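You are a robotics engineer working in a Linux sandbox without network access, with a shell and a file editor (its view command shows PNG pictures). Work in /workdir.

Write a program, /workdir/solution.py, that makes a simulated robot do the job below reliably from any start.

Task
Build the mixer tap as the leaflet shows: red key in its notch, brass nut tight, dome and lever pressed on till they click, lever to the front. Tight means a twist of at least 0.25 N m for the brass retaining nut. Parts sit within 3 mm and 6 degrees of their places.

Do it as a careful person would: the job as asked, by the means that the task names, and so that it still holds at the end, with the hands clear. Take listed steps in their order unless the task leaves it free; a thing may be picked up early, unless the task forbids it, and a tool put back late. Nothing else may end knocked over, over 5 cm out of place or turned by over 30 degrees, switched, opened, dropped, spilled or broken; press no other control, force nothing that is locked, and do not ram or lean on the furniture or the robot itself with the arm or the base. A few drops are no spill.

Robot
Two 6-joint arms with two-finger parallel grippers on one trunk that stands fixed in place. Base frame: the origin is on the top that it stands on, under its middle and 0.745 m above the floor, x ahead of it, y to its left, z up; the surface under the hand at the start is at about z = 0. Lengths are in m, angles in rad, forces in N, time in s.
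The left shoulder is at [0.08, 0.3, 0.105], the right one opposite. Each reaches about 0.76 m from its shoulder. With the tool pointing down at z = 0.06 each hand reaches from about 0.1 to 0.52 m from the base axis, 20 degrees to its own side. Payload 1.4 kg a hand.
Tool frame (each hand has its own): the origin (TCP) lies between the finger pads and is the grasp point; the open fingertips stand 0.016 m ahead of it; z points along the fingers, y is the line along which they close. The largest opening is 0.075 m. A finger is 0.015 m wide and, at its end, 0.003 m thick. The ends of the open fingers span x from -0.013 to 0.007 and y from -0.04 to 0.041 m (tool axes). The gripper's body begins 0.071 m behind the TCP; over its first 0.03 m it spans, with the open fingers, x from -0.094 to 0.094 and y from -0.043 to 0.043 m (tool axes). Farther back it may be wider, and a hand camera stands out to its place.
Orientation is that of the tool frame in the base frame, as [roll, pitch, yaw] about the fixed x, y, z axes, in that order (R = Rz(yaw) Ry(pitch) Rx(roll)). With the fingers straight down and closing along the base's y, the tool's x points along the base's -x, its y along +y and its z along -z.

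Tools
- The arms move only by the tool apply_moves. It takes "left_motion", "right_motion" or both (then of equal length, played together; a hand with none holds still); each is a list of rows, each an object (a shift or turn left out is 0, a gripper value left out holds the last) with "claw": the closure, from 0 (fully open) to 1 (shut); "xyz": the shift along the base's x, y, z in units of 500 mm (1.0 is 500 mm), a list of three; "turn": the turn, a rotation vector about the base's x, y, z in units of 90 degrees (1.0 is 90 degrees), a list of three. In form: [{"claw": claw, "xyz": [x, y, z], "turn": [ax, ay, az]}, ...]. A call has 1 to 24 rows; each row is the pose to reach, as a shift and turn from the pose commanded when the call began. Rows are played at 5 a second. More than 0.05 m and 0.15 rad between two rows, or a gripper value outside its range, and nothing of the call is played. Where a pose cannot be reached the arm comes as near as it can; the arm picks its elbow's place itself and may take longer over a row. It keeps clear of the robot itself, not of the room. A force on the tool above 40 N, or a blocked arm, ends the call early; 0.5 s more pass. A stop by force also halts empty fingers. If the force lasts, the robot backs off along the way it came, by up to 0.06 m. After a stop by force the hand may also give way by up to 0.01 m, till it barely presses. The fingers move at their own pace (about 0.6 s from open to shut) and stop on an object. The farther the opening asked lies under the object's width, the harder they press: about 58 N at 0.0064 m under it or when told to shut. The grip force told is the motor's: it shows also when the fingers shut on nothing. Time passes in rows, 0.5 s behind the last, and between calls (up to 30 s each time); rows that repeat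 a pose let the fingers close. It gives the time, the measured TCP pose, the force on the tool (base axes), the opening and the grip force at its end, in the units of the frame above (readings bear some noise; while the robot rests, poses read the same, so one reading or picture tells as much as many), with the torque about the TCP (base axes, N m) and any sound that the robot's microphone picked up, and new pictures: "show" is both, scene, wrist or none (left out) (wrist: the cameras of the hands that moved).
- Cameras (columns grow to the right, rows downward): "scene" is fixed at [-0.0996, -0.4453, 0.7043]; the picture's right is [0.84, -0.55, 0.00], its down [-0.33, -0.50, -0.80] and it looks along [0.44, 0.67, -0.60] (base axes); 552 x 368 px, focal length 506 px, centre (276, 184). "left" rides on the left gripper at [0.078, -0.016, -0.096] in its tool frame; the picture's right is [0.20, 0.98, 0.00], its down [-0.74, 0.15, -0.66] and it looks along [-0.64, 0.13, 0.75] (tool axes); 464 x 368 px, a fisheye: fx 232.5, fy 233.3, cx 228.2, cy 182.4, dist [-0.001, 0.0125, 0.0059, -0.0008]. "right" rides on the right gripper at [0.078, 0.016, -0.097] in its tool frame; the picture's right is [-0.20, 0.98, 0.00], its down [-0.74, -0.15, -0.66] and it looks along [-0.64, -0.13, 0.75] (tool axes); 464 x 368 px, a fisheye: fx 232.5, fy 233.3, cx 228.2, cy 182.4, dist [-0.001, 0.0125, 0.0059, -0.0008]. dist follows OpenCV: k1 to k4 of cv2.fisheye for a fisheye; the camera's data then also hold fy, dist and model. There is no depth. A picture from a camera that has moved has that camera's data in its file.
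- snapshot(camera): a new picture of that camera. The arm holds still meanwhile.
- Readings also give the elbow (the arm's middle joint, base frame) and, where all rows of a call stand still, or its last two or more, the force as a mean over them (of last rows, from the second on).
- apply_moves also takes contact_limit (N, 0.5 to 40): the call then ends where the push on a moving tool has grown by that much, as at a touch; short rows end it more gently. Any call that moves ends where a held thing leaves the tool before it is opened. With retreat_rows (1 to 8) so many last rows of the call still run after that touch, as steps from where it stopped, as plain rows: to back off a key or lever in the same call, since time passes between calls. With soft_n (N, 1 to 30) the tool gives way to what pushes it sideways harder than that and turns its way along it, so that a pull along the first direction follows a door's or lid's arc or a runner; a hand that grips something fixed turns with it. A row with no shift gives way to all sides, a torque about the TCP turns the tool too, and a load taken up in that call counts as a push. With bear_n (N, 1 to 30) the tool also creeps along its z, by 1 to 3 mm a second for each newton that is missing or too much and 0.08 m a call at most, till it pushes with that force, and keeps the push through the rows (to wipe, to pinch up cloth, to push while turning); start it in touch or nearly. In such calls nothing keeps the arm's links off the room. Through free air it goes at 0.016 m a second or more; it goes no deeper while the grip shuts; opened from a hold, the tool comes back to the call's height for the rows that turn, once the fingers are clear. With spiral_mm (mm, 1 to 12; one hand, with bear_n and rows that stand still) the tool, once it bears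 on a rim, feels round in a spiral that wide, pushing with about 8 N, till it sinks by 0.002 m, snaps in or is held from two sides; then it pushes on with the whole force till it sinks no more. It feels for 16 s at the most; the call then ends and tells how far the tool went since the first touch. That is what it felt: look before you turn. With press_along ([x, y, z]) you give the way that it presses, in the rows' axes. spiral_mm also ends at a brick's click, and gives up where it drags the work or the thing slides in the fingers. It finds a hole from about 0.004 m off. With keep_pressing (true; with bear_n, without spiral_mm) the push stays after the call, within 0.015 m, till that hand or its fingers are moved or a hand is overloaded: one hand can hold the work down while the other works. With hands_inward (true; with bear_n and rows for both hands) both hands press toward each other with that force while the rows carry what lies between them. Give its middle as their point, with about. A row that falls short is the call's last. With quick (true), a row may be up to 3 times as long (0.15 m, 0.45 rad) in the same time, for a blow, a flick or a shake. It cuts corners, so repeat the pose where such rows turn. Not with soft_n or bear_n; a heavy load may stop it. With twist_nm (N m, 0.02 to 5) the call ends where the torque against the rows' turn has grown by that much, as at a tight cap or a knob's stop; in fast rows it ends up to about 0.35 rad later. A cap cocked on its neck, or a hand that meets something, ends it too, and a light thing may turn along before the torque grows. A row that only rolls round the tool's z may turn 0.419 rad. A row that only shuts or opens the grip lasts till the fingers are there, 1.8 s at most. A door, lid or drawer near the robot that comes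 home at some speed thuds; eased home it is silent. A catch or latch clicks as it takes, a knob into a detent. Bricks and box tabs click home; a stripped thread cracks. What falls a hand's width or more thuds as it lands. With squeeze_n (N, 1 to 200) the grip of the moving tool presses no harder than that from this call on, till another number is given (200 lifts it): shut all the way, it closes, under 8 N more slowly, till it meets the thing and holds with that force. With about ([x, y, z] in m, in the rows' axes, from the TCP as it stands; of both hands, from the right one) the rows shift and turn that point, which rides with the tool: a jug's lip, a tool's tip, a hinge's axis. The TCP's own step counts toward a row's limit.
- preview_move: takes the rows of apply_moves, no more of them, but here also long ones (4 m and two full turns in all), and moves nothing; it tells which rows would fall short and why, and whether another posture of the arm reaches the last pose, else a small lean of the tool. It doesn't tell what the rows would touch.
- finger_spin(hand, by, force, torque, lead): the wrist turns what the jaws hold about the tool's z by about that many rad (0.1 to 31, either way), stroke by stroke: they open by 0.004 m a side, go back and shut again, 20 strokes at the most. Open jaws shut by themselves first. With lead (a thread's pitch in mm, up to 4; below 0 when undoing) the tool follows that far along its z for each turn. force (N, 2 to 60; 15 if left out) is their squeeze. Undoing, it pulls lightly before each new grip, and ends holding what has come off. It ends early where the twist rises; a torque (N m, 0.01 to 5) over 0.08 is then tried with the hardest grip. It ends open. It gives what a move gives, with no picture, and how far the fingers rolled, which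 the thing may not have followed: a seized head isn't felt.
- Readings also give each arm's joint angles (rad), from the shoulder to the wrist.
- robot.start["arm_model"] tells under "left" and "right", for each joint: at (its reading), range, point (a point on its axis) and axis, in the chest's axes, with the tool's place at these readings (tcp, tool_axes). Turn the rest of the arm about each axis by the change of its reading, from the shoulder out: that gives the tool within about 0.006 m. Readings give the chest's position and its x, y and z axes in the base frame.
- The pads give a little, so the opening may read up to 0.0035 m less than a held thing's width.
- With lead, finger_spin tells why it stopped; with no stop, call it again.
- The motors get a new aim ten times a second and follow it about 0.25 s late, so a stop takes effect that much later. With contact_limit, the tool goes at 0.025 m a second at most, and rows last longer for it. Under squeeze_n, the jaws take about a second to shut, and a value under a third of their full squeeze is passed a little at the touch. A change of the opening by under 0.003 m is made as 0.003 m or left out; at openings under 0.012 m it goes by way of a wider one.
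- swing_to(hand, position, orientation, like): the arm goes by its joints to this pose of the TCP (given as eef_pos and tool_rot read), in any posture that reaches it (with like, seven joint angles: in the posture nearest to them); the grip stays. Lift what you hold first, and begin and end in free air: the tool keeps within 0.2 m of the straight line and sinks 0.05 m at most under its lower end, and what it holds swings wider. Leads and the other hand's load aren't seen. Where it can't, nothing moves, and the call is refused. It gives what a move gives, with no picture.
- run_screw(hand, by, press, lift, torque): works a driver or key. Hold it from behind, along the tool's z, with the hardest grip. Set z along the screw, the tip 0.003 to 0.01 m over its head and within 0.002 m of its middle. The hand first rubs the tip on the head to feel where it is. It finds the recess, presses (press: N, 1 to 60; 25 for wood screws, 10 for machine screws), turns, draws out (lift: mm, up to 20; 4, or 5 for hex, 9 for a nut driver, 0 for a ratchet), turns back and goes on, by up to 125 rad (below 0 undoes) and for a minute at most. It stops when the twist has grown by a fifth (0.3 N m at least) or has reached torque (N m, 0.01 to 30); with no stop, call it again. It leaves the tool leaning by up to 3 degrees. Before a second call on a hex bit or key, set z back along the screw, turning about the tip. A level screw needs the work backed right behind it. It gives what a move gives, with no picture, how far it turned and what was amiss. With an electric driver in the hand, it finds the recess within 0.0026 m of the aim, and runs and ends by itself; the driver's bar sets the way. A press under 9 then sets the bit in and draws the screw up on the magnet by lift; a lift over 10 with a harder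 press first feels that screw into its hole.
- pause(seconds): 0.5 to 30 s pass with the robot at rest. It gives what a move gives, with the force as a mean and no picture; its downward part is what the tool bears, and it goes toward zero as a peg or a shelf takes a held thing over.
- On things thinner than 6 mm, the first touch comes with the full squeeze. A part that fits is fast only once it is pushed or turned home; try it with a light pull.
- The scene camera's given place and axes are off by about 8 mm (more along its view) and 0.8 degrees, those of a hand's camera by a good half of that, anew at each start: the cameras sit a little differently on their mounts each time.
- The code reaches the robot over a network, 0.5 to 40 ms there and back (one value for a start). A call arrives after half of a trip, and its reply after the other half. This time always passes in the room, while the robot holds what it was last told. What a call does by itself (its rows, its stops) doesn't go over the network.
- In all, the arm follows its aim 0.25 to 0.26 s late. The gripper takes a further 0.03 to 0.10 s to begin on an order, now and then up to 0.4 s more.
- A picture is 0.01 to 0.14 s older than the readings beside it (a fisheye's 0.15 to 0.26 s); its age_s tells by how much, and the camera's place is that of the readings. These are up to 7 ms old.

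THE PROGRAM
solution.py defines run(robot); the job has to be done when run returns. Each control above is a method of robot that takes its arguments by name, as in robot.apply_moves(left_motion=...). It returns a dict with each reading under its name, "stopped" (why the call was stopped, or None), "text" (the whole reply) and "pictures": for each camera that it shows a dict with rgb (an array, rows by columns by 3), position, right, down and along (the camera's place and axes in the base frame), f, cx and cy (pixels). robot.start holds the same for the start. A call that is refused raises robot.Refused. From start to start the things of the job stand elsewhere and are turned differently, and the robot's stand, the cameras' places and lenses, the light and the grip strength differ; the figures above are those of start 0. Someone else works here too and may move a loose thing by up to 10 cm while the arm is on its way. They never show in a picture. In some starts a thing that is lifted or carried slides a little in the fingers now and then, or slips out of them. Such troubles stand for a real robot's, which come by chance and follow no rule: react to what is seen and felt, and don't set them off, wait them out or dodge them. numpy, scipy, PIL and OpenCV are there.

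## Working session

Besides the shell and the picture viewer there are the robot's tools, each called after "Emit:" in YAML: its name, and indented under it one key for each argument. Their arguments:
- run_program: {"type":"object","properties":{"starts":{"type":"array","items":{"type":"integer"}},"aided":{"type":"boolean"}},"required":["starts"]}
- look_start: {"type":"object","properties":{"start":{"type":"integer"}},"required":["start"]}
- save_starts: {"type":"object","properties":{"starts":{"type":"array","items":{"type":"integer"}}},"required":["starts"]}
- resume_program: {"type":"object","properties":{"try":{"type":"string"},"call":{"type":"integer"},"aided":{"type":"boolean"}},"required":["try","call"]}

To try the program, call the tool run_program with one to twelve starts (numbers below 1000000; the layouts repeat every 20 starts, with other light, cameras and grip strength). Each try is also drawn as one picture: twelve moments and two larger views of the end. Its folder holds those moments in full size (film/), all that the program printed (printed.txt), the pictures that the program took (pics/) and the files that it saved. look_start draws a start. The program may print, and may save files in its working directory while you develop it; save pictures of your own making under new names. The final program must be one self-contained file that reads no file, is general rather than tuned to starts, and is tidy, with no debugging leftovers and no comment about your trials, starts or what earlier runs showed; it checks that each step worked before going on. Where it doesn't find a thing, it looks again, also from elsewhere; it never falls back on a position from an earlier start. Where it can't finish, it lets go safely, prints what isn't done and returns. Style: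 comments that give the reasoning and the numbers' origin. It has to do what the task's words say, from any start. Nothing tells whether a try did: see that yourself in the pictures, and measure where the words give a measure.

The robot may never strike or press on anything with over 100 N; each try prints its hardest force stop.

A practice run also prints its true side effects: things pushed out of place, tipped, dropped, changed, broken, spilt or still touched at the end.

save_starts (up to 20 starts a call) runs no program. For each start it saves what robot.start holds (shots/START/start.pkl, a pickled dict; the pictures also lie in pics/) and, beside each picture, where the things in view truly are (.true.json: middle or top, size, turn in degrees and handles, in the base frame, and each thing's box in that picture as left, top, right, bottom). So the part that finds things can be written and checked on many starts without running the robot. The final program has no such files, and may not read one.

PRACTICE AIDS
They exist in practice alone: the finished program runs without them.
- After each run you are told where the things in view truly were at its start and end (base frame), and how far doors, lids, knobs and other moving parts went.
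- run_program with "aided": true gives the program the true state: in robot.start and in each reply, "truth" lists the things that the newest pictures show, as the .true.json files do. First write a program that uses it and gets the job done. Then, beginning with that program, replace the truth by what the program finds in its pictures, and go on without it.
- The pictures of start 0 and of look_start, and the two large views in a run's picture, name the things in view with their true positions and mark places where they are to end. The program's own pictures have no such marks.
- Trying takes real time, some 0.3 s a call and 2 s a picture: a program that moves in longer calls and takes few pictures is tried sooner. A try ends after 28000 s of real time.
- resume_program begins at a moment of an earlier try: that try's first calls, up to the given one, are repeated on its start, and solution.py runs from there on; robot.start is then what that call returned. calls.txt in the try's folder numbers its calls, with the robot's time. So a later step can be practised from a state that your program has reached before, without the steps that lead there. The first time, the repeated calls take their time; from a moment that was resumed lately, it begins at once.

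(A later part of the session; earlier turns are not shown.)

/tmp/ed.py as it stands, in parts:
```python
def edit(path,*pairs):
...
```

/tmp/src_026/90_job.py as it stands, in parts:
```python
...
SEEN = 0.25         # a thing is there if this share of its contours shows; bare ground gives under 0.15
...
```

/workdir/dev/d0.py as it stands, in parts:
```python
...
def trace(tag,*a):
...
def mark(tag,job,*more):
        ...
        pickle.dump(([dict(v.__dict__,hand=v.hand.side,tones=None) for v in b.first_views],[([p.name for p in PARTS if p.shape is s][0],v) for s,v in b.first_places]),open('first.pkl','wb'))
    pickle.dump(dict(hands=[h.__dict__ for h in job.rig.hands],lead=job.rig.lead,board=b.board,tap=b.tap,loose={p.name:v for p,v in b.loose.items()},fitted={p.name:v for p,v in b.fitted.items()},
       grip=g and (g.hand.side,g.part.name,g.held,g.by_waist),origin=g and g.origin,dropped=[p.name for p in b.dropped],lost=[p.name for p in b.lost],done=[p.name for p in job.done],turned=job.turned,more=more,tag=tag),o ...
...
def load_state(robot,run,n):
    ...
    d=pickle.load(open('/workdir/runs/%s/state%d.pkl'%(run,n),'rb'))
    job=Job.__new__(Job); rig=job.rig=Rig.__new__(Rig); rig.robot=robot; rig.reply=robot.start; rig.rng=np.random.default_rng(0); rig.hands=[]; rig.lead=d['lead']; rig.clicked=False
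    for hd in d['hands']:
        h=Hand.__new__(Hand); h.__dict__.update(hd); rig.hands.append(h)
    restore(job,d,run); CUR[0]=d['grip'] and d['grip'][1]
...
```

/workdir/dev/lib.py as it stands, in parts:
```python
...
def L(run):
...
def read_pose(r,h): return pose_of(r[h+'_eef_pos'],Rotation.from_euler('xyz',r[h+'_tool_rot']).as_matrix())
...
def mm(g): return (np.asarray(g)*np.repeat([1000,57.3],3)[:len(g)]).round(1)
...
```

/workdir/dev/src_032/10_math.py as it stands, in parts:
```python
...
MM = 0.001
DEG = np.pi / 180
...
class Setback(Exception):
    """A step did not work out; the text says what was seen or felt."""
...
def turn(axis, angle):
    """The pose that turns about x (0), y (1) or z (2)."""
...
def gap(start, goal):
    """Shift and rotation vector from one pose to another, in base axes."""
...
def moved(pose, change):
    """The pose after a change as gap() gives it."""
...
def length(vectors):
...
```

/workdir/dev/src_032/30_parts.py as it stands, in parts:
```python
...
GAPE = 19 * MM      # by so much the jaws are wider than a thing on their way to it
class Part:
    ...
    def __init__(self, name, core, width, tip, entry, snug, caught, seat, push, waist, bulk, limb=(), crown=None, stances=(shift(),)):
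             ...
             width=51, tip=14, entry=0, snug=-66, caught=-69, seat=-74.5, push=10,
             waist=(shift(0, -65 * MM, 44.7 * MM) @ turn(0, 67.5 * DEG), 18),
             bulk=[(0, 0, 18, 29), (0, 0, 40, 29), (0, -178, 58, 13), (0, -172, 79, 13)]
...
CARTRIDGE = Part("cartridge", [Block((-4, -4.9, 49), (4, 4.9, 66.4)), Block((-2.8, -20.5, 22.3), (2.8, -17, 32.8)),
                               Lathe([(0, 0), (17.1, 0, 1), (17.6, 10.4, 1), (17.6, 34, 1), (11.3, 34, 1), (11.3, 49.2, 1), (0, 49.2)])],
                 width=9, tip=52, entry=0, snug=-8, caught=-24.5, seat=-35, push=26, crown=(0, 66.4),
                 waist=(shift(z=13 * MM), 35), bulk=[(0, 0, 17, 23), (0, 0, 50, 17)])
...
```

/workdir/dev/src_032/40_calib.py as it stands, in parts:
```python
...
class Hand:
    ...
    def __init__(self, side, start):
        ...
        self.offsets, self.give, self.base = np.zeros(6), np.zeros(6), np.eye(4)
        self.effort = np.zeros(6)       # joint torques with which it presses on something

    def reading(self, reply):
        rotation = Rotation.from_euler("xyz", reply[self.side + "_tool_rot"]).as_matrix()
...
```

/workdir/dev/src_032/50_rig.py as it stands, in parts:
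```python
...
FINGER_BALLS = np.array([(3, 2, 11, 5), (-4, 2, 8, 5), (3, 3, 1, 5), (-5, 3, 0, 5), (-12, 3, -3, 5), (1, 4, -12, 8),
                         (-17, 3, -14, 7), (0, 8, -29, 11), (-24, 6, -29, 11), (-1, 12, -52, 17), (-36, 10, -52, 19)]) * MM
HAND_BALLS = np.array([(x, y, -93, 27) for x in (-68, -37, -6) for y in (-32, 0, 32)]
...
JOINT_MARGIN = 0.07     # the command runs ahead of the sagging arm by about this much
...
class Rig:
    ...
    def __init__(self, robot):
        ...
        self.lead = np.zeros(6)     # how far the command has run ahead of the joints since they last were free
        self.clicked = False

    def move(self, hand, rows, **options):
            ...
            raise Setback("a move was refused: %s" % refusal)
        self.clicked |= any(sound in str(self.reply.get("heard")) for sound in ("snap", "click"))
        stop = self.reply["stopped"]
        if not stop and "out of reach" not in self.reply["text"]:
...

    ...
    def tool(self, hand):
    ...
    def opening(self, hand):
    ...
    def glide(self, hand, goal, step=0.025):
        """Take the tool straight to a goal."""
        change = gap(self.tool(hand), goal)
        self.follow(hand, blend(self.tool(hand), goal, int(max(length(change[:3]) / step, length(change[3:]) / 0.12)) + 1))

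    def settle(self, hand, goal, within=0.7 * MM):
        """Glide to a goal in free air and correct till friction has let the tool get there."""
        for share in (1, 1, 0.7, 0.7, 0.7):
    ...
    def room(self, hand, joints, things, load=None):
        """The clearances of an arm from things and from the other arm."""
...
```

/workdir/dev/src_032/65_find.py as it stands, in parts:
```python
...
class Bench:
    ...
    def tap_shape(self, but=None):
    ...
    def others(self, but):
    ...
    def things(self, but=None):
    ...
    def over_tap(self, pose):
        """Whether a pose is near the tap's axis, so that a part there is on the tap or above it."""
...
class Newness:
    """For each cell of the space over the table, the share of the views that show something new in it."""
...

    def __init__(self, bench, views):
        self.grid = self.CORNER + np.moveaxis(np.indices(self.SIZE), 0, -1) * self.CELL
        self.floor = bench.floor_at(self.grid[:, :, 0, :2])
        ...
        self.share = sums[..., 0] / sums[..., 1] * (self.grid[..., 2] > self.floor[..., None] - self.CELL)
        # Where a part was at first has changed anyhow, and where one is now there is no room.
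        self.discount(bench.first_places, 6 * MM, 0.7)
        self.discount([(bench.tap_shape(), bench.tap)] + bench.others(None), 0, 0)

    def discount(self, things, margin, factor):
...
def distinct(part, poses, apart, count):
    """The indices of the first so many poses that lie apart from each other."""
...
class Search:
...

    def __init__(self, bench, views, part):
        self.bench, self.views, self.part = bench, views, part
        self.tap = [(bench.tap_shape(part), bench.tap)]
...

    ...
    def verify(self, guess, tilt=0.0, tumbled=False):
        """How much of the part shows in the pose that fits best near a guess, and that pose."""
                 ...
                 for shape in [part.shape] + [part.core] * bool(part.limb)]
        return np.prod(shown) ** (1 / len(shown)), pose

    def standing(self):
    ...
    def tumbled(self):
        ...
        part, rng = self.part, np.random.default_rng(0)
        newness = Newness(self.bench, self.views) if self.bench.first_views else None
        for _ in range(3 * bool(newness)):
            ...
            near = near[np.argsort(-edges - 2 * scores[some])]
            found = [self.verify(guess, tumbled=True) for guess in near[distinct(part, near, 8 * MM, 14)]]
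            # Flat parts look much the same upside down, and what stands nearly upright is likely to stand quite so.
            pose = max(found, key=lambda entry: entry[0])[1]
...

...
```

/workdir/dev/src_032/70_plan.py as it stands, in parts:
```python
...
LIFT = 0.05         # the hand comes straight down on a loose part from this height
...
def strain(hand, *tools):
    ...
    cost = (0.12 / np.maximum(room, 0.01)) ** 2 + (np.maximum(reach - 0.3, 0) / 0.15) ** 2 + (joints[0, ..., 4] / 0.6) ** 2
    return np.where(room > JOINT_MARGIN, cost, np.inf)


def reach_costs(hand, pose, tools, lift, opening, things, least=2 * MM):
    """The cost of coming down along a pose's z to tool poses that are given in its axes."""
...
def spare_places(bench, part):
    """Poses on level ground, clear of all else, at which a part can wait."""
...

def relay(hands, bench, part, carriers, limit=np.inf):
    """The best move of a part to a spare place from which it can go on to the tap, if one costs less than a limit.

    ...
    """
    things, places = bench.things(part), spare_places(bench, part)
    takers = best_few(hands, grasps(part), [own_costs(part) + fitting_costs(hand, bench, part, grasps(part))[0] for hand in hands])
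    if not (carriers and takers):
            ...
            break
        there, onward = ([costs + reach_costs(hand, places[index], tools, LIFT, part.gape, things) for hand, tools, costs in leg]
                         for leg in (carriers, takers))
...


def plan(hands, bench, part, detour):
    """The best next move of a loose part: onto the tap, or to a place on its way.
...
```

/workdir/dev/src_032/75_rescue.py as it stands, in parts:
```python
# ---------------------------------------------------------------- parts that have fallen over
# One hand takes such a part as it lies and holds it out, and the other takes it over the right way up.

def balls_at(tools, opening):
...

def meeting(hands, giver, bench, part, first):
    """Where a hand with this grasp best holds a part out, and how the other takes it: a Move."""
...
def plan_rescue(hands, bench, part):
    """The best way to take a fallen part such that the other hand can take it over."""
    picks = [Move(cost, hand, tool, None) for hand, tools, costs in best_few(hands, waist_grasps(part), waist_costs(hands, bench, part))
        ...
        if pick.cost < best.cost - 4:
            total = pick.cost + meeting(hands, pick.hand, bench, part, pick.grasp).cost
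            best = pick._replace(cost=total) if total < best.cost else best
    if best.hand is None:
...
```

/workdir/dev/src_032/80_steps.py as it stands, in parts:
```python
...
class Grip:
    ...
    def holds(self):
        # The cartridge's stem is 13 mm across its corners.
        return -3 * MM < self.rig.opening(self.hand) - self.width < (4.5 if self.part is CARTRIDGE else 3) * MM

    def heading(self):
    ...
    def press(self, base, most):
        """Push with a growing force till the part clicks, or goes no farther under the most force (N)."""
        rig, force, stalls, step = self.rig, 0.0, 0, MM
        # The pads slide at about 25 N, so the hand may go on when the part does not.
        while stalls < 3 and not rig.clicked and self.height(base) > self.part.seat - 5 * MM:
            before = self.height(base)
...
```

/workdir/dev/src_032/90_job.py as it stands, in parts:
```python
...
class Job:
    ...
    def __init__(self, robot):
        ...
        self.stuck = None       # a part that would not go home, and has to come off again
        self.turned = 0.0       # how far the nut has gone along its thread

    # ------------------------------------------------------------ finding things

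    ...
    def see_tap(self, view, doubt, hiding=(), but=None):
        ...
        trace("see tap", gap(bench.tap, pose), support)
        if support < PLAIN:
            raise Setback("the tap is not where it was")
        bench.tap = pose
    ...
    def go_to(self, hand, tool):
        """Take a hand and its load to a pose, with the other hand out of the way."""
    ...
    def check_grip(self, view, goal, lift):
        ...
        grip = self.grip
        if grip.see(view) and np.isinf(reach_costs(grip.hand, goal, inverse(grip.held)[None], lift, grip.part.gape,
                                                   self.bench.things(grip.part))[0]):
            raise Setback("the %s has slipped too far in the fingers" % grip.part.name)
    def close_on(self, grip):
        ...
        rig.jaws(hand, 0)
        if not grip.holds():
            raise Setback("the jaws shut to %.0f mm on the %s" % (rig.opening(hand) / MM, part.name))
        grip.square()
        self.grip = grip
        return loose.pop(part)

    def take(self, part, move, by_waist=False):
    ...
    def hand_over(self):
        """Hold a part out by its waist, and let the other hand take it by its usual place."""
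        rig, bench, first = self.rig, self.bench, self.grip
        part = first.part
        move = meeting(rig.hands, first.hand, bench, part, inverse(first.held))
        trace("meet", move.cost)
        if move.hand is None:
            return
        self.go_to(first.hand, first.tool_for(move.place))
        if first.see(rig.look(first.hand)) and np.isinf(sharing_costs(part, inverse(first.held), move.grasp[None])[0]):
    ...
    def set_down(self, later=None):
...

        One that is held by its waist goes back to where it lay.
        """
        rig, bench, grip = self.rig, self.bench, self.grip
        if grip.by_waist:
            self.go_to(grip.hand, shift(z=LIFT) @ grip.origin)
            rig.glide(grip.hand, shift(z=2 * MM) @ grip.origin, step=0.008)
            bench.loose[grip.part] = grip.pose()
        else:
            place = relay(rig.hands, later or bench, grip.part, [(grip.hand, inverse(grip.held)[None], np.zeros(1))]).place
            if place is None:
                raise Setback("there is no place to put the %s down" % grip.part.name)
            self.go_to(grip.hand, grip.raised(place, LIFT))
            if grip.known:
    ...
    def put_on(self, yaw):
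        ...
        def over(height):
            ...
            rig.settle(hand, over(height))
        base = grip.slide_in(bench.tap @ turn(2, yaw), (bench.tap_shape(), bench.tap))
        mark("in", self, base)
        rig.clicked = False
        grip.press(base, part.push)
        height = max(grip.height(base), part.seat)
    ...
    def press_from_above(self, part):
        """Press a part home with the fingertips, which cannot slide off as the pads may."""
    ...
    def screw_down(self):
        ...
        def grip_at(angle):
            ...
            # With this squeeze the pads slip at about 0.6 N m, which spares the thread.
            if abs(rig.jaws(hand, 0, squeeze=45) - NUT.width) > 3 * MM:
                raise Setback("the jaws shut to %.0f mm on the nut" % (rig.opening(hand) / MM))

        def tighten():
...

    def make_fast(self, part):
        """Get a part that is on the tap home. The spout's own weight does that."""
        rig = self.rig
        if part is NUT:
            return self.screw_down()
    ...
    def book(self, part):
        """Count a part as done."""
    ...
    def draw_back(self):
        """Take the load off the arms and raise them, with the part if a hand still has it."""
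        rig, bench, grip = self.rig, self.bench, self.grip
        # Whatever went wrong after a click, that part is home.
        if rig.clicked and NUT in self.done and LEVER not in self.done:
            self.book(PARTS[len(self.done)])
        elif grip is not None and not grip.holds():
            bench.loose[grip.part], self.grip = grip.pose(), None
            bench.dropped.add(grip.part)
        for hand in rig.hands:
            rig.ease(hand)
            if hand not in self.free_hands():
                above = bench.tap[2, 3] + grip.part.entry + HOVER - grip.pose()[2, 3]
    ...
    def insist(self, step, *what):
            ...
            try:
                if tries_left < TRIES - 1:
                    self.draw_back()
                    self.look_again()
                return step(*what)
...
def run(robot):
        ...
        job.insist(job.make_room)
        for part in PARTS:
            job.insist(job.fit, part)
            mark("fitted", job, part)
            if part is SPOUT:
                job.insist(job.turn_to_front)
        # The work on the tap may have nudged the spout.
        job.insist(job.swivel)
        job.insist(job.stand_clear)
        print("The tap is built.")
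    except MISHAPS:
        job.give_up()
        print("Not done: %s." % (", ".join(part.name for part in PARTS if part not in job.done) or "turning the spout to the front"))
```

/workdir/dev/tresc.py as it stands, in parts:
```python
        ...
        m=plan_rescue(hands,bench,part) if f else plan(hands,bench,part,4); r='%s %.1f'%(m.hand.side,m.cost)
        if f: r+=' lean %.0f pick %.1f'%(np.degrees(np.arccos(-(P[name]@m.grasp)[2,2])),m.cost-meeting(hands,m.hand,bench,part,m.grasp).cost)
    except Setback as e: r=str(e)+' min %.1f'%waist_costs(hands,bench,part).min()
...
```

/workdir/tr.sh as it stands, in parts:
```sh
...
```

```bash
cd /workdir && ./tr.sh 032_start37 150 330 | cut -c1-140 | head -70; cat > /tmp/f.py <<'E'
exec(open('/workdir/dev/lib.py').read())
log=L('032_start37')
for i in list(range(226,246))+list(range(270,290)):
    name,kw,r=log[i]; h='left' if 'left_motion' in kw else 'right'; rows=kw[h+'_motion']
    g=gap(read_pose(log[i-1][2],h),read_pose(r,h))
    print(i,h,len(rows),(np.array(rows[-1].get('xyz',[0,0,0]))*500).round(1),mm(g),np.round(r[h+'_contact_force']),r['stopped'] or '', 'pic' if r.get('pictures') else '',rows[0].get('claw',''))
E
python3 /tmp/f.py | cut -c1-170
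```

```text
150 press [-0.6 0.8 -32.2 0.2 0 0.1] [0 -1.2 16.1] 12.50 T([0.295, -0.11, 0.143], 91.0, 1, 0.109)
160 press [1.2 1.8 -38.2 0.1 -0.2 -0.1] [-2 -4.9 30.3] 22.50 T([0.295, -0.11, 0.143], 91.0, 1, 0.109)
164 see tap [0.4 0.4 0.5 -0.1 0.2 0.3] 0.50
164 on tap cartridge [-0.2 -0 -33.8 -0.1 -0.2 -3.5] 0.55 [-0 -0.1 -33.9 -0.1 -0.4 -3.6] 0.55 T([0.295, -0.11, 0.143], 91.0, 1, 0.109)
164 plan nut right 0.73 20.00 True False
167 see nut [-0.6 0.4 0.9 0 0 0] 0.67 T([0.373, -0.419, 0.016], -91.0, 0, 0.009)
169 see nut [-0.2 -0.3 -0 0 0 0] 0.63 T([0.373, -0.419, 0.016], -91.0, 0, 0.009)
174 see nut [-0.1 0 0 0 0 0] 0.47 T([0.373, -0.419, 0.016], -91.0, 0, 0.009)
177 held [0.6 -0.5 -1.1 0 0.8 -0] 0.54 T([0.373, -0.42, 0.064], -90.0, 1, 0.056)
178 !!  thud 
178 DROP nut 11 14
178 setback dropped on purpose
208 tap [294.3 -110.1 143.2 -0.3 -0.2 90.8] 0.52
208 find dome [274.3 -418.8 7.9 0 0 180] 0.50 1.00 T([0.273, -0.418, 0.023], -91.0, 0, 0.009)
208 find lever [305.2 -330.1 9.4 -0 -0 -91.1] 0.47 1.00 T([0.263, -0.327, 0.025], -91.0, 0, 0.009)
208 find nut [296.8 -108.3 133.1 13.2 -4.6 -74.4] 0.44 1.00 T([0.328, -0.176, 0.048], 71.0, 180, 0.041)
220 find nut [297.7 -111.1 129.8 14.8 -5.9 -74.4] 0.42 1.00 T([0.328, -0.176, 0.048], 71.0, 180, 0.041)
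220 plan nut right 0.84 20.00 True False
223 see nut [-0.7 -1.1 -6.6 0.3 -1.4 -0.1] 0.51 T([0.328, -0.176, 0.048], 71.0, 180, 0.041)
225 see nut [1.2 0.6 -0.5 -4 0.6 -0.9] 0.45 T([0.328, -0.176, 0.048], 71.0, 180, 0.041)
227 see nut [0.5 0.9 -0.9 -0.2 0.5 -0] 0.44 T([0.328, -0.176, 0.048], 71.0, 180, 0.041)
232 !! stopped in row 7 (right hand): the held thing left the tool; the commanded pose is now the  
232 setback stopped in row 7 (right hand): the held thing left the tool
265 tap [295.2 -110.1 143.4 -0.3 -0.2 90.8] 0.45
265 find dome [274.2 -419 7.6 0 0 180] 0.50 1.00 T([0.273, -0.418, 0.023], -91.0, 0, 0.009)
265 find lever [305.9 -329.5 8.7 -0 -0 -91] 0.43 1.00 T([0.263, -0.327, 0.025], -91.0, 0, 0.009)
265 find nut [297.4 -112.9 129.9 -1.1 2 -76] 0.41 1.00 T([0.328, -0.176, 0.048], 71.0, 180, 0.041)
265 strokes right [24 120]
268 see tap [-0.7 2.3 0.2 -0.2 -0.2 0] 0.47
271 see tap [0.2 -0.8 0.5 0.1 0.2 -0.2] 0.49
276 setback the jaws shut to 22 mm on the nut
309 tap [295.1 -109.7 143.6 -0.5 -0 90.9] 0.44
309 find dome [274.4 -418.8 7.7 0 0 180] 0.49 1.00 T([0.273, -0.418, 0.023], -91.0, 0, 0.009)
309 find lever [305.3 -330 9.9 -0 -0 -91.1] 0.39 1.00 T([0.263, -0.327, 0.025], -91.0, 0, 0.009)
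309 find nut [332.1 -176.3 39.6 10.7 -3 -163] 0.57 1.00 T([0.328, -0.176, 0.048], 71.0, 180, 0.041)
321 find nut [328.1 -175.5 55.8 -61.6 168.3 1.8] 0.49 1.00 T([0.328, -0.176, 0.048], 71.0, 180, 0.041)
321 plan nut right 4.37 155.00 True True
324 see nut [0 -0.5 0.7 3.1 -1.8 -0] 0.55 T([0.328, -0.176, 0.048], 71.0, 180, 0.041)
326 see nut [0.3 0.5 -1.6 -2.6 1.1 -0] 0.48 T([0.328, -0.176, 0.048], 71.0, 180, 0.041)
226 right 1 [  5.9   5.2 -19.4] [  6.1   4.1 -18.7  -3.6   0.3  -0.6] [ 1. -1.  1.]   
227 right 2 [0 0 0] [-0.1  0.   0.  -0.1  0.1 -0. ] [ 0. -1.  1.]  pic 
228 right 1 [ 0.6  2.1 -1.7] [ 1.4  1.1 -2.9 -0.   0.4 -0.3] [-2. -3. -4.]   
229 right 1 [-0.8  1.   1.2] [-2.6  0.8 -0.2 -0.6 -0.1  0.2] [ 0. -1.  0.]   
230 right 1 [1.3 0.1 1. ] [ 2.   0.6  2.3  0.3 -0.3 -0. ] [-1. -0. -1.]   
231 right 2 [0 0 0] [-0.9  1.5  0.1  0.4  0.3  0.3] [ 0.  1. -1.]   1.0
232 right 8 [-12.   -5.8  58.7] [-6.4 -2.  40.8  0.3  0.3 -0.7] [-2. -2. -1.] stopped in row 7 (right hand): the held thing left the tool; the commanded pose is now the m
233 left 1 [ 0. -0. -0.] [ 0.2 -0.3  0.  -0.1 -0.2  0. ] [0. 0. 0.]   
234 right 1 [0. 0. 0.] [ 0.   0.   0.  -0.   0.  -0.1] [-0.  0. -1.]   
235 right 2 [0 0 0] [ 0.3 -0.4  0.1 -0.3 -0.2  0.3] [ 0.  0. -0.]   0.6453333333333333
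236 right 3 [ 0.4 -0.3 31.8] [ 0.4 -0.3 30.1  0.1 -0.1 -0. ] [-2. -1. -3.]   
237 right 16 [  23.9 -395.9   16.6] [  23.3 -395.    19.7  -27.9    3.4   23.6] [ 1. -1.  3.]   
238 left 2 [0 0 0] [-0.1  0.1  0.  -0.  -0.   0.1] [-0.  0. -0.]   0.0
239 left 15 [ -27.4 -425.7  -17.8] [ -28.1 -425.2  -18.4  -19.5    2.    43.5] [-0.  3. -2.]   
240 left 2 [0 0 0] [0.  0.1 0.1 0.  0.  0. ] [-1.  0. -1.]  pic 
241 left 16 [ 70.8 -50.4 108.8] [ 69.1 -50.6 108.  -70.1  56.1  25.4] [-0.  0.  1.]   
242 left 2 [0 0 0] [ 0.2 -0.3  0.2  0.  -0.1  0. ] [-0. -0. -0.]  pic 
243 left 6 [146.4  66.3 -16.2] [146.7  64.8 -12.6  10.9  22.9  27.7] [-7. -1. -4.]   
244 left 2 [0 0 0] [-0.2 -0.1  0.2 -0.  -0.  -0.1] [-1.  0. -0.]  pic 
245 left 12 [-271.    44.9  240.3] [-268.6   44.5  239.7    0.6  -58.2   -7.4] [-0. -1. -5.]   
270 right 1 [ 0.  -0.3  1.9] [-0.3  0.6  0.3  0.4  0.1  0. ] [0. 0. 0.]   
271 right 2 [0 0 0] [ 0.  -0.1 -0.1  0.   0.   0. ] [ 0.  0. -0.]  pic 
272 right 1 [  0.5  -1.5 -12.9] [  0.9  -1.9 -12.6   0.4  -0.2  -0.2] [3. 5. 4.]   
273 right 2 [0 0 0] [-0.2 -0.5 -0.3 -0.   0.  -0.1] [1. 2. 0.]   0.10666666666666658
274 right 9 [ 1.6  0.7 -1.4] [ 0.6  2.1 -0.5 -1.8 -1.9 60.5] [2. 1. 2.]   
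275 right 1 [ 1.  -1.4 -0.9] [ 0.8 -1.8 -1.1 -0.2  0.3 -0.2] [-2. -0. -2.]   
276 right 2 [0 0 0] [-2.   5.2  2.2  1.5  0.6  0.4] [0. 1. 2.]   1.0
277 left 1 [0. 0. 0.] [0. 0. 0. 0. 0. 0.] [-0. -0. -1.]   
278 right 1 [0. 0. 0.] [0. 0. 0. 0. 0. 0.] [-0.  2.  2.]   
279 right 2 [0 0 0] [ 0.9 -1.7 -0.5 -0.5 -0.4 -0.2] [0. 0. 0.]   0.5093333333333333
280 right 4 [ 0.6 -0.4 53. ] [ 1.5 -2.8 50.8 -0.2 -0.  -0.2] [-4. -1. -4.]   
281 right 13 [  14.4 -398.9   20.1] [  15.9 -399.9   20.2  -16.2  -14.9  -43.1] [ 0.  1. -0.]   
282 left 2 [0 0 0] [ 0.  -0.1  0.   0.   0.   0. ] [-1. -1.  0.]   0.0
283 left 15 [ -30.6 -427.9  -18.4] [ -31.3 -429.   -18.6  -19.9    2.3   43. ] [ 1. -0.  1.]   
284 left 2 [0 0 0] [0.  0.1 0.1 0.  0.  0. ] [-1.  0. -1.]  pic 
285 left 15 [ 70.8 -48.8 108.4] [ 70.  -49.9 111.2 -70.   55.4  24.9] [3. 0. 2.]   
286 left 2 [0 0 0] [ 0.  -0.1 -0.1  0.   0.   0. ] [-1.  1.  1.]  pic 
287 left 6 [145.7  67.  -19.5] [144.9  67.5 -20.2  10.6  23.7  27.4] [-8. -1. -4.]   
288 left 2 [0 0 0] [-0.2 -0.1  0.2  0.  -0.1  0. ] [-3. -0. -1.]  pic 
289 left 12 [-269.9   42.9  244.6] [-265.5   40.8  243.     0.9  -58.3   -7.1] [-0.  2.  4.]   
```

```bash
cd /workdir && ./tr.sh 032_start37 321 480 | cut -c1-140 | grep -v find | head -30; cat > /tmp/f.py <<'E'
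exec(open('/workdir/dev/lib.py').read())
def rows_of(run):
    log=L(run); tagged={int(l.split()[0]) for l in open('/workdir/runs/%s/trace.txt'%run) if l.split()[1] in('lower','press','dab','twist','stroke')}
    for i in range(1,len(log)):
        name,kw,r=log[i]; h='left' if 'left_motion' in kw else 'right'; rows=kw[h+'_motion']
        if 'xyz' not in rows[-1]: continue
        c=np.array(rows[-1]['xyz'])*500; g=gap(read_pose(log[i-1][2],h),read_pose(r,h))[:3]*1000
        # follows a 'see' within 5 calls = a settle
        yield i,h,len(rows),length(c),length(c-g),length(np.array(r[h+'_contact_force'])),i in tagged,c,g
A=[]
for s in (21,22,23,24,25,26,28,29,30,31):
    run='031_start%d'%s; sees=[int(l.split()[0]) for l in open('/workdir/runs/%s/trace.txt'%run) if l.split()[1]=='see']
    for e in rows_of(run):
        if not e[6] and any(0<e[0]-k<=5 for k in sees) and e[2]<3: A.append((s,)+e[:6])
a=np.array([(e[4],e[5],e[6]) for e in A]); print(len(a))
for lo,hi in((0,2),(2,3),(3,4),(4,6),(6,10),(10,60)):
    m=(a[:,0]>=lo)&(a[:,0]<hi); print(lo,hi,m.sum(),'resid',np.percentile(a[m,1],[50,90,99,100]).round(1),'force',np.percentile(a[m,2],[50,90,99,100]).round())
print([(e[:3],round(e[4],1),round(e[5],1),round(e[6])) for e in A if e[5]>4.5 or e[6]>17])
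for e in rows_of('032_start37'):
    if 321<e[0]<480 and e[4]>5 and e[2]<3: print(e[:3],np.round(e[3:6],1),e[7].round(1),e[8].round(1))
E
python3 /tmp/f.py | cut -c1-1200
```

```text
321 plan nut right 4.37 155.00 True True
324 see nut [0 -0.5 0.7 3.1 -1.8 -0] 0.55 T([0.328, -0.176, 0.048], 71.0, 180, 0.041)
326 see nut [0.3 0.5 -1.6 -2.6 1.1 -0] 0.48 T([0.328, -0.176, 0.048], 71.0, 180, 0.041)
332 see nut [-0.2 -1.2 0.7 -0.6 0.1 -0] 0.33 T([0.328, -0.176, 0.048], 71.0, 180, 0.041)
337 !! stopped in row 1 (right hand): the force on the tool passed its limit at 44 N (the reading  
337 setback stopped in row 1 (right hand): the force on the tool passed its limit at 44 N (the readings are from after the stop)
370 tap [295 -109.2 143.6 -0.5 -0 90.7] 0.49
382 plan nut right 3.91 155.00 True True
385 see nut [1 1.1 -0.5 1.5 0.8 0] 0.52 T([0.328, -0.176, 0.048], 71.0, 180, 0.041)
387 see nut [0.1 -0.6 0.2 -0.8 -0.2 -0] 0.49 T([0.328, -0.176, 0.048], 71.0, 180, 0.041)
393 see nut [-0 0 -1.1 -1.1 0.6 -0] 0.46 T([0.328, -0.175, 0.048], 71.0, 180, 0.041)
401 held [0.8 -0.2 -1.3 0.1 -0 -0] 0.38 T([0.358, -0.183, 0.069], 67.0, 171, 0.057)
401 meet 2.48
404 held [-0.3 -0.2 1 0 2.3 -0] 0.41 T([0.239, -0.016, 0.31], -1.0, 93, 0.276)
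407 see nut [-2.4 2.9 -5.6 -3.4 -0.1 -1.8] 0.66 T([0.239, -0.016, 0.31], -1.0, 93, 0.275)
410 see nut [-0.7 0.8 -0.3 0.9 0.1 1.1] 0.62 T([0.239, -0.016, 0.31], -1.0, 93, 0.275)
414 see nut [-0.2 0.3 -0.1 0.1 0 0.2] 0.63 T([0.239, -0.016, 0.309], -1.0, 93, 0.275)
421 held [-0.5 -0.1 0.9 -0 -0.5 0] 0.73 T([0.239, -0.016, 0.31], -1.0, 93, 0.275)
423 held [-0.4 0 0.5 0 1.7 -0] 0.56 T([0.218, 0.058, 0.065], 8.0, 2, 0.058)
428 lower [0.2 0.1 8.9 0 -0 0.1] [0.5 0.4 0.6] T([0.219, 0.056, 0.024], 8.0, 1, 0.017)
433 lower [-0.4 -0.3 1.1 -0.2 -0.2 0.1] [-2.2 1.6 6.7] T([0.22, 0.056, 0.016], 8.0, 1, 0.009)
466 tap [295.6 -109 143.3 -0.5 -0 90.6] 0.47
478 plan nut right 1.58 20.00 True False
921
0 2 372 resid [1.  2.1 4.3 5.7] force [ 3.  7. 11. 11.]
2 3 121 resid [1.5 2.5 4.5 5.5] force [ 2.  7. 11. 12.]
3 4 50 resid [1.5 3.  4.1 4.3] force [ 4.  8. 12. 13.]
4 6 40 resid [1.2 2.8 3.2 3.3] force [ 3.  8. 10. 10.]
6 10 63 resid [1.8 3.4 4.  4.5] force [ 5.  8. 11. 12.]
10 60 275 resid [ 2.   4.7  8.7 18.7] force [ 4.  8. 11. 12.]
[((21, 43, 'left'), np.float64(49.5), np.float64(8.1), 6), ((21, 150, 'right'), np.float64(17.1), np.float64(4.5), 7), ((21, 404, 'right'), np.float64(13.9), np.float64(4.7), 4), ((22, 43, 'left'), np.float64(49.7), np.float64(4.5), 8), ((22, 132, 'left'), np.float64(30.3), np.float64(6.8), 6), ((22, 197, 'right'), np.float64(16.9), np.float64(6.6), 12), ((22, 407, 'left'), np.float64(17.2), np.float64(5.5), 10), ((22, 453, 'right'), np.float64(10.2), np.float64(6.0), 2), ((23, 44, 'left'), np.float64(50.3), np.float64(18.7), 8), ((23, 144, 'left'), np.float64(30.1), np.float64(7.1), 7), ((23, 223, 'right'), np.float64(1.5), np.float64(5.0), 3), ((23, 403, 'left'), np.float64(17.1), np.float64(6.0), 1), ((23, 415, 'left'), np.float64(20.7), np.float64(4.8), 7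), ((24, 47, 'left'), np.float64(50.1), np.float64(7.6), 2), ((24, 92, 'left'), np.float64(18.2), np.float64(6.9), 2), ((24, 100, 'left'), np.float64(50.2), np.float64(14.0), 7), ((24, 537, 'right'), np.float64(18.6), np.float64(5.0), 2), ((25, 180, 'left'), np.float64(50.2), np.float64(4.6), 3), ((26, 300, 'left'), np.float64(18.1), np.float64(5.3), 2), ((26, 608, 'left'), np.float64(19.1), np.float64(4.8), 2), ((28, 78, 'left
(327, 'right', 1) [22.6 10.7  9.1] [  0.1   1.9 -22.6] [  0.9   2.6 -11.9]
(328, 'right', 1) [10.7  9.9 16.6] [ -0.8  -0.7 -10.7] [ 0.   0.7 -0.9]
(329, 'right', 1) [ 6.9  6.2 20.3] [-0.6 -1.  -6.8] [-0.2  0.4 -0.8]
(330, 'right', 1) [ 6.4  6.  24.7] [-0.5 -1.2 -6.3] [-0.3  0.2 -0.5]
(334, 'right', 1) [ 5.   5.5 35.2] [ 0.1 -3.4 -3.7] [ 0.  -1.6  1.5]
(337, 'right', 1) [ 3.3 11.8  2.9] [ 0.3 -1.4 -2.9] [-6.2  2.8  6. ]
(434, 'left', 1) [9.7 9.4 1.5] [ 1.4 -0.1  9.6] [0.  0.4 0.3]
```

```bash
cd /workdir && cat > /tmp/e.py <<'E'
exec(open('/workdir/dev/ed.py').read())
# 1 hand model
edit('50_rig.py',
'''(-1, 12, -52, 17), (-36, 10, -52, 19)]) * MM''',
'''(-1, 12, -52, 17), (-36, 10, -52, 19),
                         (-58, 8, -50, 13), (-80, 10, -58, 14)]) * MM''',
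'''        self.clicked = False
''','''        self.snaps = 0              # of push fits going home, less the pops of any coming loose
''',
'''        self.clicked |= any(sound in str(self.reply.get("heard")) for sound in ("snap", "click"))
''','''        heard = str(self.reply.get("heard"))
        self.snaps += heard.count("snap") + heard.count("click") - heard.count("pop")
''',
'''            change = gap(self.tool(hand), goal)
            if length(change[:3] * [1, 1, 0.5]) < within and length(change[3:]) < 0.6 * DEG:
                break
            self.glide(hand, moved(self.tool(hand), change * share))
''','''            before = self.tool(hand)
            change = gap(before, goal)
            if length(change[:3] * [1, 1, 0.5]) < within and length(change[3:]) < 0.6 * DEG:
                break
            self.glide(hand, moved(before, change * share))
            # Friction alone holds the tool back by under 6 mm.
            if length(change[:3]) * share > max(6 * MM, 4 * length(gap(before, self.tool(hand))[:3])):
                raise Setback("the %s hand is up against something" % hand.side)
''')
edit('40_calib.py','''        self.effort = np.zeros(6)       # joint torques with which it presses on something
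''','''        self.effort = np.zeros(6)       # joint torques with which it presses on something
        self.failures = []              # tool poses at which it has had a setback
''')
edit('70_plan.py','''    return np.where(room > JOINT_MARGIN, cost, np.inf)
''','''    # After a setback, another way is worth some effort.
    for failure in hand.failures:
        apart = (tools[0] - failure)[..., :3, :] / np.column_stack([np.full((3, 3), 0.6), (0.05, 0.05, 0.1)])
        cost = cost + 3 * np.exp(-(apart ** 2).sum((-1, -2)))
    return np.where(room > JOINT_MARGIN, cost, np.inf)
''',
'''def relay(hands, bench, part, carriers, limit=np.inf):''','''def relay(hands, bench, part, carriers, limit=np.inf):''',
'''    things, places = bench.things(part), spare_places(bench, part)
''','''    things, places, gape = bench.things(part), spare_places(bench, part), max(part.width, part.waist_width) + GAPE
''',
'''reach_costs(hand, places[index], tools, LIFT, part.gape, things)''','''reach_costs(hand, places[index], tools, LIFT, gape, things)''')
edit('30_parts.py','''@ turn(0, 67.5 * DEG), 18),''','''@ turn(0, 67.5 * DEG), 19),''')
edit('80_steps.py','''        return -3 * MM < self.rig.opening(self.hand) - self.width < (4.5 if self.part is CARTRIDGE else 3) * MM
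''','''        return -2.5 * MM < self.rig.opening(self.hand) - self.width < (4.5 if self.part is CARTRIDGE else 2) * MM
''',
'''        # The cartridge's stem is 13 mm across its corners.
''','''        # Nut, sleeve and dome differ by only 3 mm. The cartridge's stem is 13 mm across its corners.
''',
'''        rig, force, stalls, step = self.rig, 0.0, 0, MM
''','''        rig, snaps, force, stalls, step = self.rig, self.rig.snaps, 0.0, 0, MM
''','while stalls < 3 and not rig.clicked and','while stalls < 3 and rig.snaps <= snaps and')
# 4, 5 search
edit('65_find.py','''    def __init__(self, bench, views):
        self.grid = self.CORNER''','''    def __init__(self, bench, views, part):
        self.grid = self.CORNER''',
'''        # Where a part was at first has changed anyhow, and where one is now there is no room.
''','''        # Where a part was at first has changed anyhow, and where another is now there is no room for this one.
''',
'''self.discount([(bench.tap_shape(), bench.tap)] + bench.others(None), 0, 0)''','''self.discount([(bench.tap_shape(part), bench.tap)] + bench.others(part), 0, 0)''',
'''Newness(self.bench, self.views) if''','''Newness(self.bench, self.views, part) if''',
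'''            found = [self.verify(guess, tumbled=True) for guess in near[distinct(part, near, 8 * MM, 14)]]
''','''            guesses = list(near[distinct(part, near, 8 * MM, 14)]) + [pose for other, pose in self.bench.loose.items() if other is part]
            found = [self.verify(guess, tumbled=True) for guess in guesses]
''',
'''        return np.prod(shown) ** (1 / len(shown)), pose
''','''        # On the tap, a round part that may be anywhere is credited with less: the tap's own rings look like its rings.
        credit = 0.15 * (part in self.bench.dropped and not part.keyed and self.bench.over_tap(pose))
        return np.prod(shown) ** (1 / len(shown)) - credit, pose
''')
E
python3 /tmp/e.py && grep -n "clicked" src/*.py
```

```text
src/90_job.py:276:        rig.clicked = False
src/90_job.py:279:        if height > part.caught + 3 * MM and not rig.clicked:
src/90_job.py:504:        elif part is not SPOUT and not rig.clicked:
src/90_job.py:506:            fast = rig.clicked
src/90_job.py:534:        self.rig.clicked, self.grip, self.stuck = False, None, None
src/90_job.py:550:        if rig.clicked and NUT in self.done and LEVER not in self.done:
```

```bash
cd /workdir && cat > /tmp/e.py <<'E'
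exec(open('/workdir/dev/ed.py').read())
edit('70_plan.py','''def plan(hands, bench, part, detour):''','''def resting_place(hands, bench, part, hand, grasp):
    """The best move of a part that a hand has with this grasp to a spare place."""
    return relay(hands, bench, part, [(hand, grasp[None], np.zeros(1))])


def plan(hands, bench, part, detour):''')
edit('75_rescue.py',
'''# One hand takes such a part as it lies and holds it out, and the other takes it over the right way up.
''','''# One hand takes such a part as it lies. If it cannot stand it upright itself, it holds
# it out, and the other hand takes it over the right way up.
''',
'''    """The best way to take a fallen part such that the other hand can take it over."""''',
'''    """The best way to take a fallen part such that it can be stood upright, or be taken over by the other hand."""''',
'''            total = pick.cost + meeting(hands, pick.hand, bench, part, pick.grasp).cost
''','''            total = pick.cost + min(way(hands, bench, part, pick.hand, pick.grasp).cost for way in (resting_place, meeting))
''',
'''def meeting(hands, giver, bench, part, first):''','''def meeting(hands, bench, part, giver, first):''')
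edit('90_job.py',
'''        self.turned = 0.0       # how far the nut has gone along its thread
''','''        self.turned = 0.0       # how far the nut has gone along its thread
        self.retrying = False   # whether the step at hand has had a setback
''',
'''        if support < PLAIN:
            raise Setback("the tap is not where it was")''','''        # Chrome parts on it hardly show, so less will do once it has been found anew.
        if support < (SEEN if self.retrying else PLAIN):
            raise Setback("the tap is not where it was")''',
'''inverse(grip.held)[None], lift, grip.part.gape,
''','''inverse(grip.held)[None], lift, grip.width + GAPE,
''',
'''        if not grip.holds():
            raise Setback("the jaws shut to %.0f mm on the %s" % (rig.opening(hand) / MM, part.name))
        grip.square()
        self.grip = grip
        return loose.pop(part)
''','''        self.check_width(grip)
        grip.square()
        self.grip = grip
        return loose.pop(part)

    def check_width(self, grip):
        """If the jaws have shut on something else, the part may be anywhere."""
        if not grip.holds():
            self.bench.dropped.add(grip.part)
            raise Setback("the jaws shut to %.0f mm on the %s" % (self.rig.opening(grip.hand) / MM, grip.part.name))
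''',
'''        move = meeting(rig.hands, first.hand, bench, part, inverse(first.held))
        trace("meet", move.cost)
        if move.hand is None:
            return
''','''        alone, move = (way(rig.hands, bench, part, first.hand, inverse(first.held)) for way in (resting_place, meeting))
        trace("meet", move.cost, alone.cost)
        if alone.cost <= move.cost:
            return
''',
'''        """Hold a part out by its waist, and let the other hand take it by its usual place."""''',
'''        """Hold a part out by its waist for the other hand to take, unless this hand can as well stand it upright."""''',
'''        One that is held by its waist goes back to where it lay.
        """
        rig, bench, grip = self.rig, self.bench, self.grip
        if grip.by_waist:
            self.go_to(grip.hand, shift(z=LIFT) @ grip.origin)
            rig.glide(grip.hand, shift(z=2 * MM) @ grip.origin, step=0.008)
            bench.loose[grip.part] = grip.pose()
        else:
            place = relay(rig.hands, later or bench, grip.part, [(grip.hand, inverse(grip.held)[None], np.zeros(1))]).place
            if place is None:
                raise Setback("there is no place to put the %s down" % grip.part.name)
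            self.go_to''','''        A fallen one that the hand cannot stand upright goes back to where it lay.
        """
        rig, bench, grip = self.rig, self.bench, self.grip
        place = resting_place(rig.hands, later or bench, grip.part, grip.hand, inverse(grip.held)).place
        if grip.by_waist and (place is None or not grip.known):
            self.go_to(grip.hand, shift(z=LIFT) @ grip.origin)
            rig.glide(grip.hand, shift(z=2 * MM) @ grip.origin, step=0.008)
            bench.loose[grip.part] = grip.pose()
        elif place is None:
            raise Setback("there is no place to put the %s down" % grip.part.name)
        else:
            self.go_to''',
'''        base = grip.slide_in(''','''        rig.snaps -= max(self.spare_snaps(), 0)
        base = grip.slide_in(''',
'''        rig.clicked = False
        grip.press''','''        grip.press''',
'''part.caught + 3 * MM and not rig.clicked:''','''part.caught + 3 * MM and self.spare_snaps() < 1:''',
'''            if abs(rig.jaws(hand, 0, squeeze=45) - NUT.width) > 3 * MM:
                raise Setback("the jaws shut to %.0f mm on the nut" % (rig.opening(hand) / MM))
''','''            rig.jaws(hand, 0, squeeze=45)
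            self.check_width(Grip(rig, hand, NUT, inverse(tool(angle)) @ bench.tap @ bench.fitted[NUT]))
''',
'''    def make_fast(self, part):
        """Get a part that is on the tap home. The spout's own weight does that."""
        rig = self.rig
''','''    def spare_snaps(self):
        """Snaps heard beyond one each for dome and lever once these are done: negative if one has popped loose."""
        return self.rig.snaps - len({DOME, LEVER}.intersection(self.done))

    def keep_snapped(self):
        """Press the uppermost part again if a knock has popped it loose."""
        if self.spare_snaps() < 0:
            self.press_from_above(self.done[-1])
        if self.spare_snaps() < 0:
            raise Setback("the dome or the lever has popped loose")

    def make_fast(self, part):
        """Get a part that is on the tap home. The spout's own weight does that."""
''',
'''        elif part is not SPOUT and not rig.clicked:
            self.press_from_above(part)
            fast = rig.clicked
''','''        elif part is not SPOUT and self.spare_snaps() < 1:
            self.press_from_above(part)
            fast = self.spare_snaps() > 0
''',
'''        self.rig.clicked, self.grip, self.stuck = False, None, None
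''','''        self.grip = self.stuck = None
''',
'''        # Whatever went wrong after a click, that part is home.
        if rig.clicked and NUT in self.done and LEVER not in self.done:
            self.book(PARTS[len(self.done)])
        elif grip is not None and not grip.holds():
            bench.loose[grip.part], self.grip = grip.pose(), None
            bench.dropped.add(grip.part)
        for hand in rig.hands:
            rig.ease(hand)
''','''        on_tap = set(bench.fitted) | ({grip.part} if grip is not None and bench.over_tap(grip.pose()) else set())
        pressed = on_tap.intersection((DOME, LEVER)).difference(self.done)
        # Whatever went wrong after its click, that part is home.
        if pressed and self.spare_snaps() > 0:
            self.book(pressed.pop())
        elif grip is not None and not grip.holds():
            # It is looked for first on the tap if it was over that, else where it was taken from.
            fall = max(grip.height(bench.tap) - grip.part.entry, 0)
            bench.loose[grip.part] = shift(z=-fall) @ grip.pose() if grip.part in on_tap else grip.origin @ grip.held
            bench.dropped.add(grip.part)
            self.grip = None
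        for hand in rig.hands:
            hand.failures.append(rig.tool(hand))
            rig.ease(hand)
''',
'''            try:
                if tries_left < TRIES - 1:
                    self.draw_back()''','''            self.retrying = tries_left < TRIES - 1
            try:
                if self.retrying:
                    self.draw_back()''',
'''        for part in PARTS:
            job.insist(job.fit, part)
''','''        for part in PARTS:
            job.insist(job.keep_snapped)
            job.insist(job.fit, part)
''',
'''        job.insist(job.swivel)
        job.insist(job.stand_clear)
        print("The tap is built.")
    except MISHAPS:
        job.give_up()
        print("Not done: %s." % (", ".join(part.name for part in PARTS if part not in job.done) or "turning the spout to the front"))''',
'''        job.insist(job.swivel)
        job.insist(job.keep_snapped)
        job.insist(job.stand_clear)
        print("The tap is built.")
    except MISHAPS as why:
        job.give_up()
        print("Not done: %s (%s)." % (", ".join(part.name for part in PARTS if part not in job.done) or "the last checks", why))''')
E
python3 /tmp/e.py && sed -i 's/rig.clicked=False/rig.snaps=d.get("snaps",max(len(d["done"])-3,0)); job.retrying=False/' dev/d0.py dev/fake.py && sed -i 's/lead=job.rig.lead,/lead=job.rig.lead,snaps=job.rig.snaps,/' dev/d0.py && sed -i 's/h=Hand.__new__(Hand); h.__dict__.update(hd)/h=Hand.__new__(Hand); h.failures=[]; h.__dict__.update(hd)/' dev/d0.py dev/lib.py && sed -i 's/meeting(hands,m.hand,bench,part,m.grasp).cost/min(w(hands,bench,part,m.hand,m.grasp).cost for w in(meeting,resting_place))/' dev/tresc.py && ./build.sh && python3 dev/undef.py solution.py; (OMP_NUM_THREADS=1 python3 dev/tplan.py 0 1 2 3 4 5 6 7 8 9 > /tmp/o0 2>&1 &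 OMP_NUM_THREADS=1 python3 dev/tplan.py 10 11 12 13 14 15 16 17 18 19 > /tmp/o1 2>&1; wait); cat /tmp/o0 /tmp/o1
```

```text
2530 solution.py
unbound {}
attrs {'grasp': (2114, 'move')}
unused []
 0 spo l1.5(l20 e-0.1) | car l2.3(l28 e0.1) | nut l4.5(l32 e-0.5) | dom l2.4(l24 e-0.3) | lev l2.2(l24 e-0.1) |  3s
 1 spo l3.7(l20 e0.3) | car r3.3(l16 e-0.2)> r2.0(l32 e0.8) | nut r2.0(l28 e0.5) | dom r1.6(l24 e0.8) | lev r3.2(l12 e0.2)> r2.4(l28 e0.5) |  2s
 2 spo l0.7(l20 e0.3) | car l6.7(l36 e-0.6) | nut r3.6(l36 e0.7) | dom r3.2(l32 e0.9) | lev r4.4(l12 e0.2)> l3.2(l24 e-0.2) |  3s
 3 spo l2.7(l24 e0.2) | car r8.2(l44 e-0.3) | nut r5.6(l40 e0.4) | dom r4.3(l36 e0.9) | lev l3.9(l28 e-0.5) |  2s
 4 spo l3.5(l16 e0.1)> r1.5(l20 e-0.3) | car r2.1(l12 e0.1)> r1.1(l28 e0.5) | nut r1.2(l24 e0.4) | dom r0.7(l20 e0.7) | lev r2.1(l12 e0.6)> r1.4(l24 e0.6) |  3s
 5 spo l1.1(l24 e0.2) | car r3.4(l20 e-0.3)> l2.1(l32 e0.6) | nut r3.4(l32 e0.4) | dom r2.8(l32 e0.8) | lev r7.7(l44 e0.8) |  2s
 6 spo l4.8(l20 e0.6) | car r2.8(l16 e-0.3)> l1.4(l24 e0.3) | nut r1.9(l16 e0.0)> l0.8(l20 e0.5) | dom r1.2(l16 e0.5)> l0.7(l20 e0.5) | lev l5.0(l28 e-0.3) |  4s
 7 car aside 3.7; lev aside 4.5; spo l0.9(l20 e0.4) | car l2.1(l28 e0.3) | nut r6.4(l40 e0.5) | dom l3.1(l24 e-0.5) | lev l2.7(l28 e0.7) |  3s
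 8 lev aside 9.7; spo l2.9(l24 e-0.1) | car l3.9(l32 e-0.5) | nut l4.6(l32 e-0.5) | dom l2.4(l24 e-0.3) | lev l8.2(l28 e0.9) |  2s
 9 spo l1.0(l24 e0.3) | car l5.5(l20 e-0.5)> l3.2(l36 e0.7) | nut l3.0(l24 e-0.4) | dom l2.0(l24 e-0.1) | lev r4.9(l12 e0.0)> l3.8(l28 e0.4) |  2s
10 spo l5.4(l28 e0.6) | car r2.1(l12 e0.4)> r1.5(l28 e0.6) | nut r1.3(l20 e0.2) | dom r0.8(l20 e0.7) | lev r1.3(l24 e0.7) |  3s
11 spo l1.9(l20 e0.4) | car r8.5(l36 e-0.6)> l2.1(l28 e0.3) | nut l6.2(l36 e-0.6) | dom l3.1(l24 e-0.5) | lev l2.5(l24 e-0.2) |  3s
12 spo l1.3(l20 e0.1) | car r4.9(l28 e-0.5)> l1.5(l24 e0.3) | nut r1.9(l16 e-0.0)> l0.8(l20 e0.5) | dom r1.2(l16 e0.5)> l0.7(l20 e0.5) | lev r1.7(l16 e0.0)> l0.8(l24 e0.6) |  3s
13 spo l1.9(l16 e0.5) | car l5.1(l32 e-0.5) | nut r4.9(l40 e0.6) | dom l2.9(l24 e-0.3) | lev l3.3(l24 e-0.3) |  2s
14 spo l0.6(l20 e0.4) | car r4.8(l20 e-0.5)> l2.3(l28 e0.3) | nut r3.4(l32 e0.5) | dom r2.9(l32 e0.9) | lev r2.4(l16 e0.3)> l1.9(l24 e0.4) |  2s
15 spo l1.7(l20 e0.6) | car l3.7(l32 e-0.1) | nut r3.7(l36 e0.7) | dom l2.8(l24 e-0.4) | lev l3.0(l24 e-0.2) |  2s
16 spo l1.1(l20 e0.7) | car l2.9(l28 e-0.2) | nut l3.0(l24 e-0.5) | dom l2.0(l24 e-0.1) | lev l1.8(l24 e0.1) |  2s
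17 spo l3.8(l36 e0.6) | car r4.3(l32 e0.3) | nut r0.8(l20 e0.5) | dom r0.6(l20 e0.8) | lev r2.4(l12 e0.7)> r1.8(l24 e0.5) |  2s
18 lev aside 3.1; spo l4.1(l20 e0.6) | car l7.4(l40 e-0.5) | nut r5.8(l40 e0.5) | dom l3.5(l28 e-0.5) | lev l2.1(l28 e0.7) |  2s
19 spo l3.0(l16 e0.0) | car r3.6(l20 e-0.5)> l1.1(l24 e0.5) | nut r5.8(l40 e0.5) | dom l3.2(l24 e-0.5) | lev r5.9(l44 e0.6)> l1.2(l20 e0.5) |  4s
```

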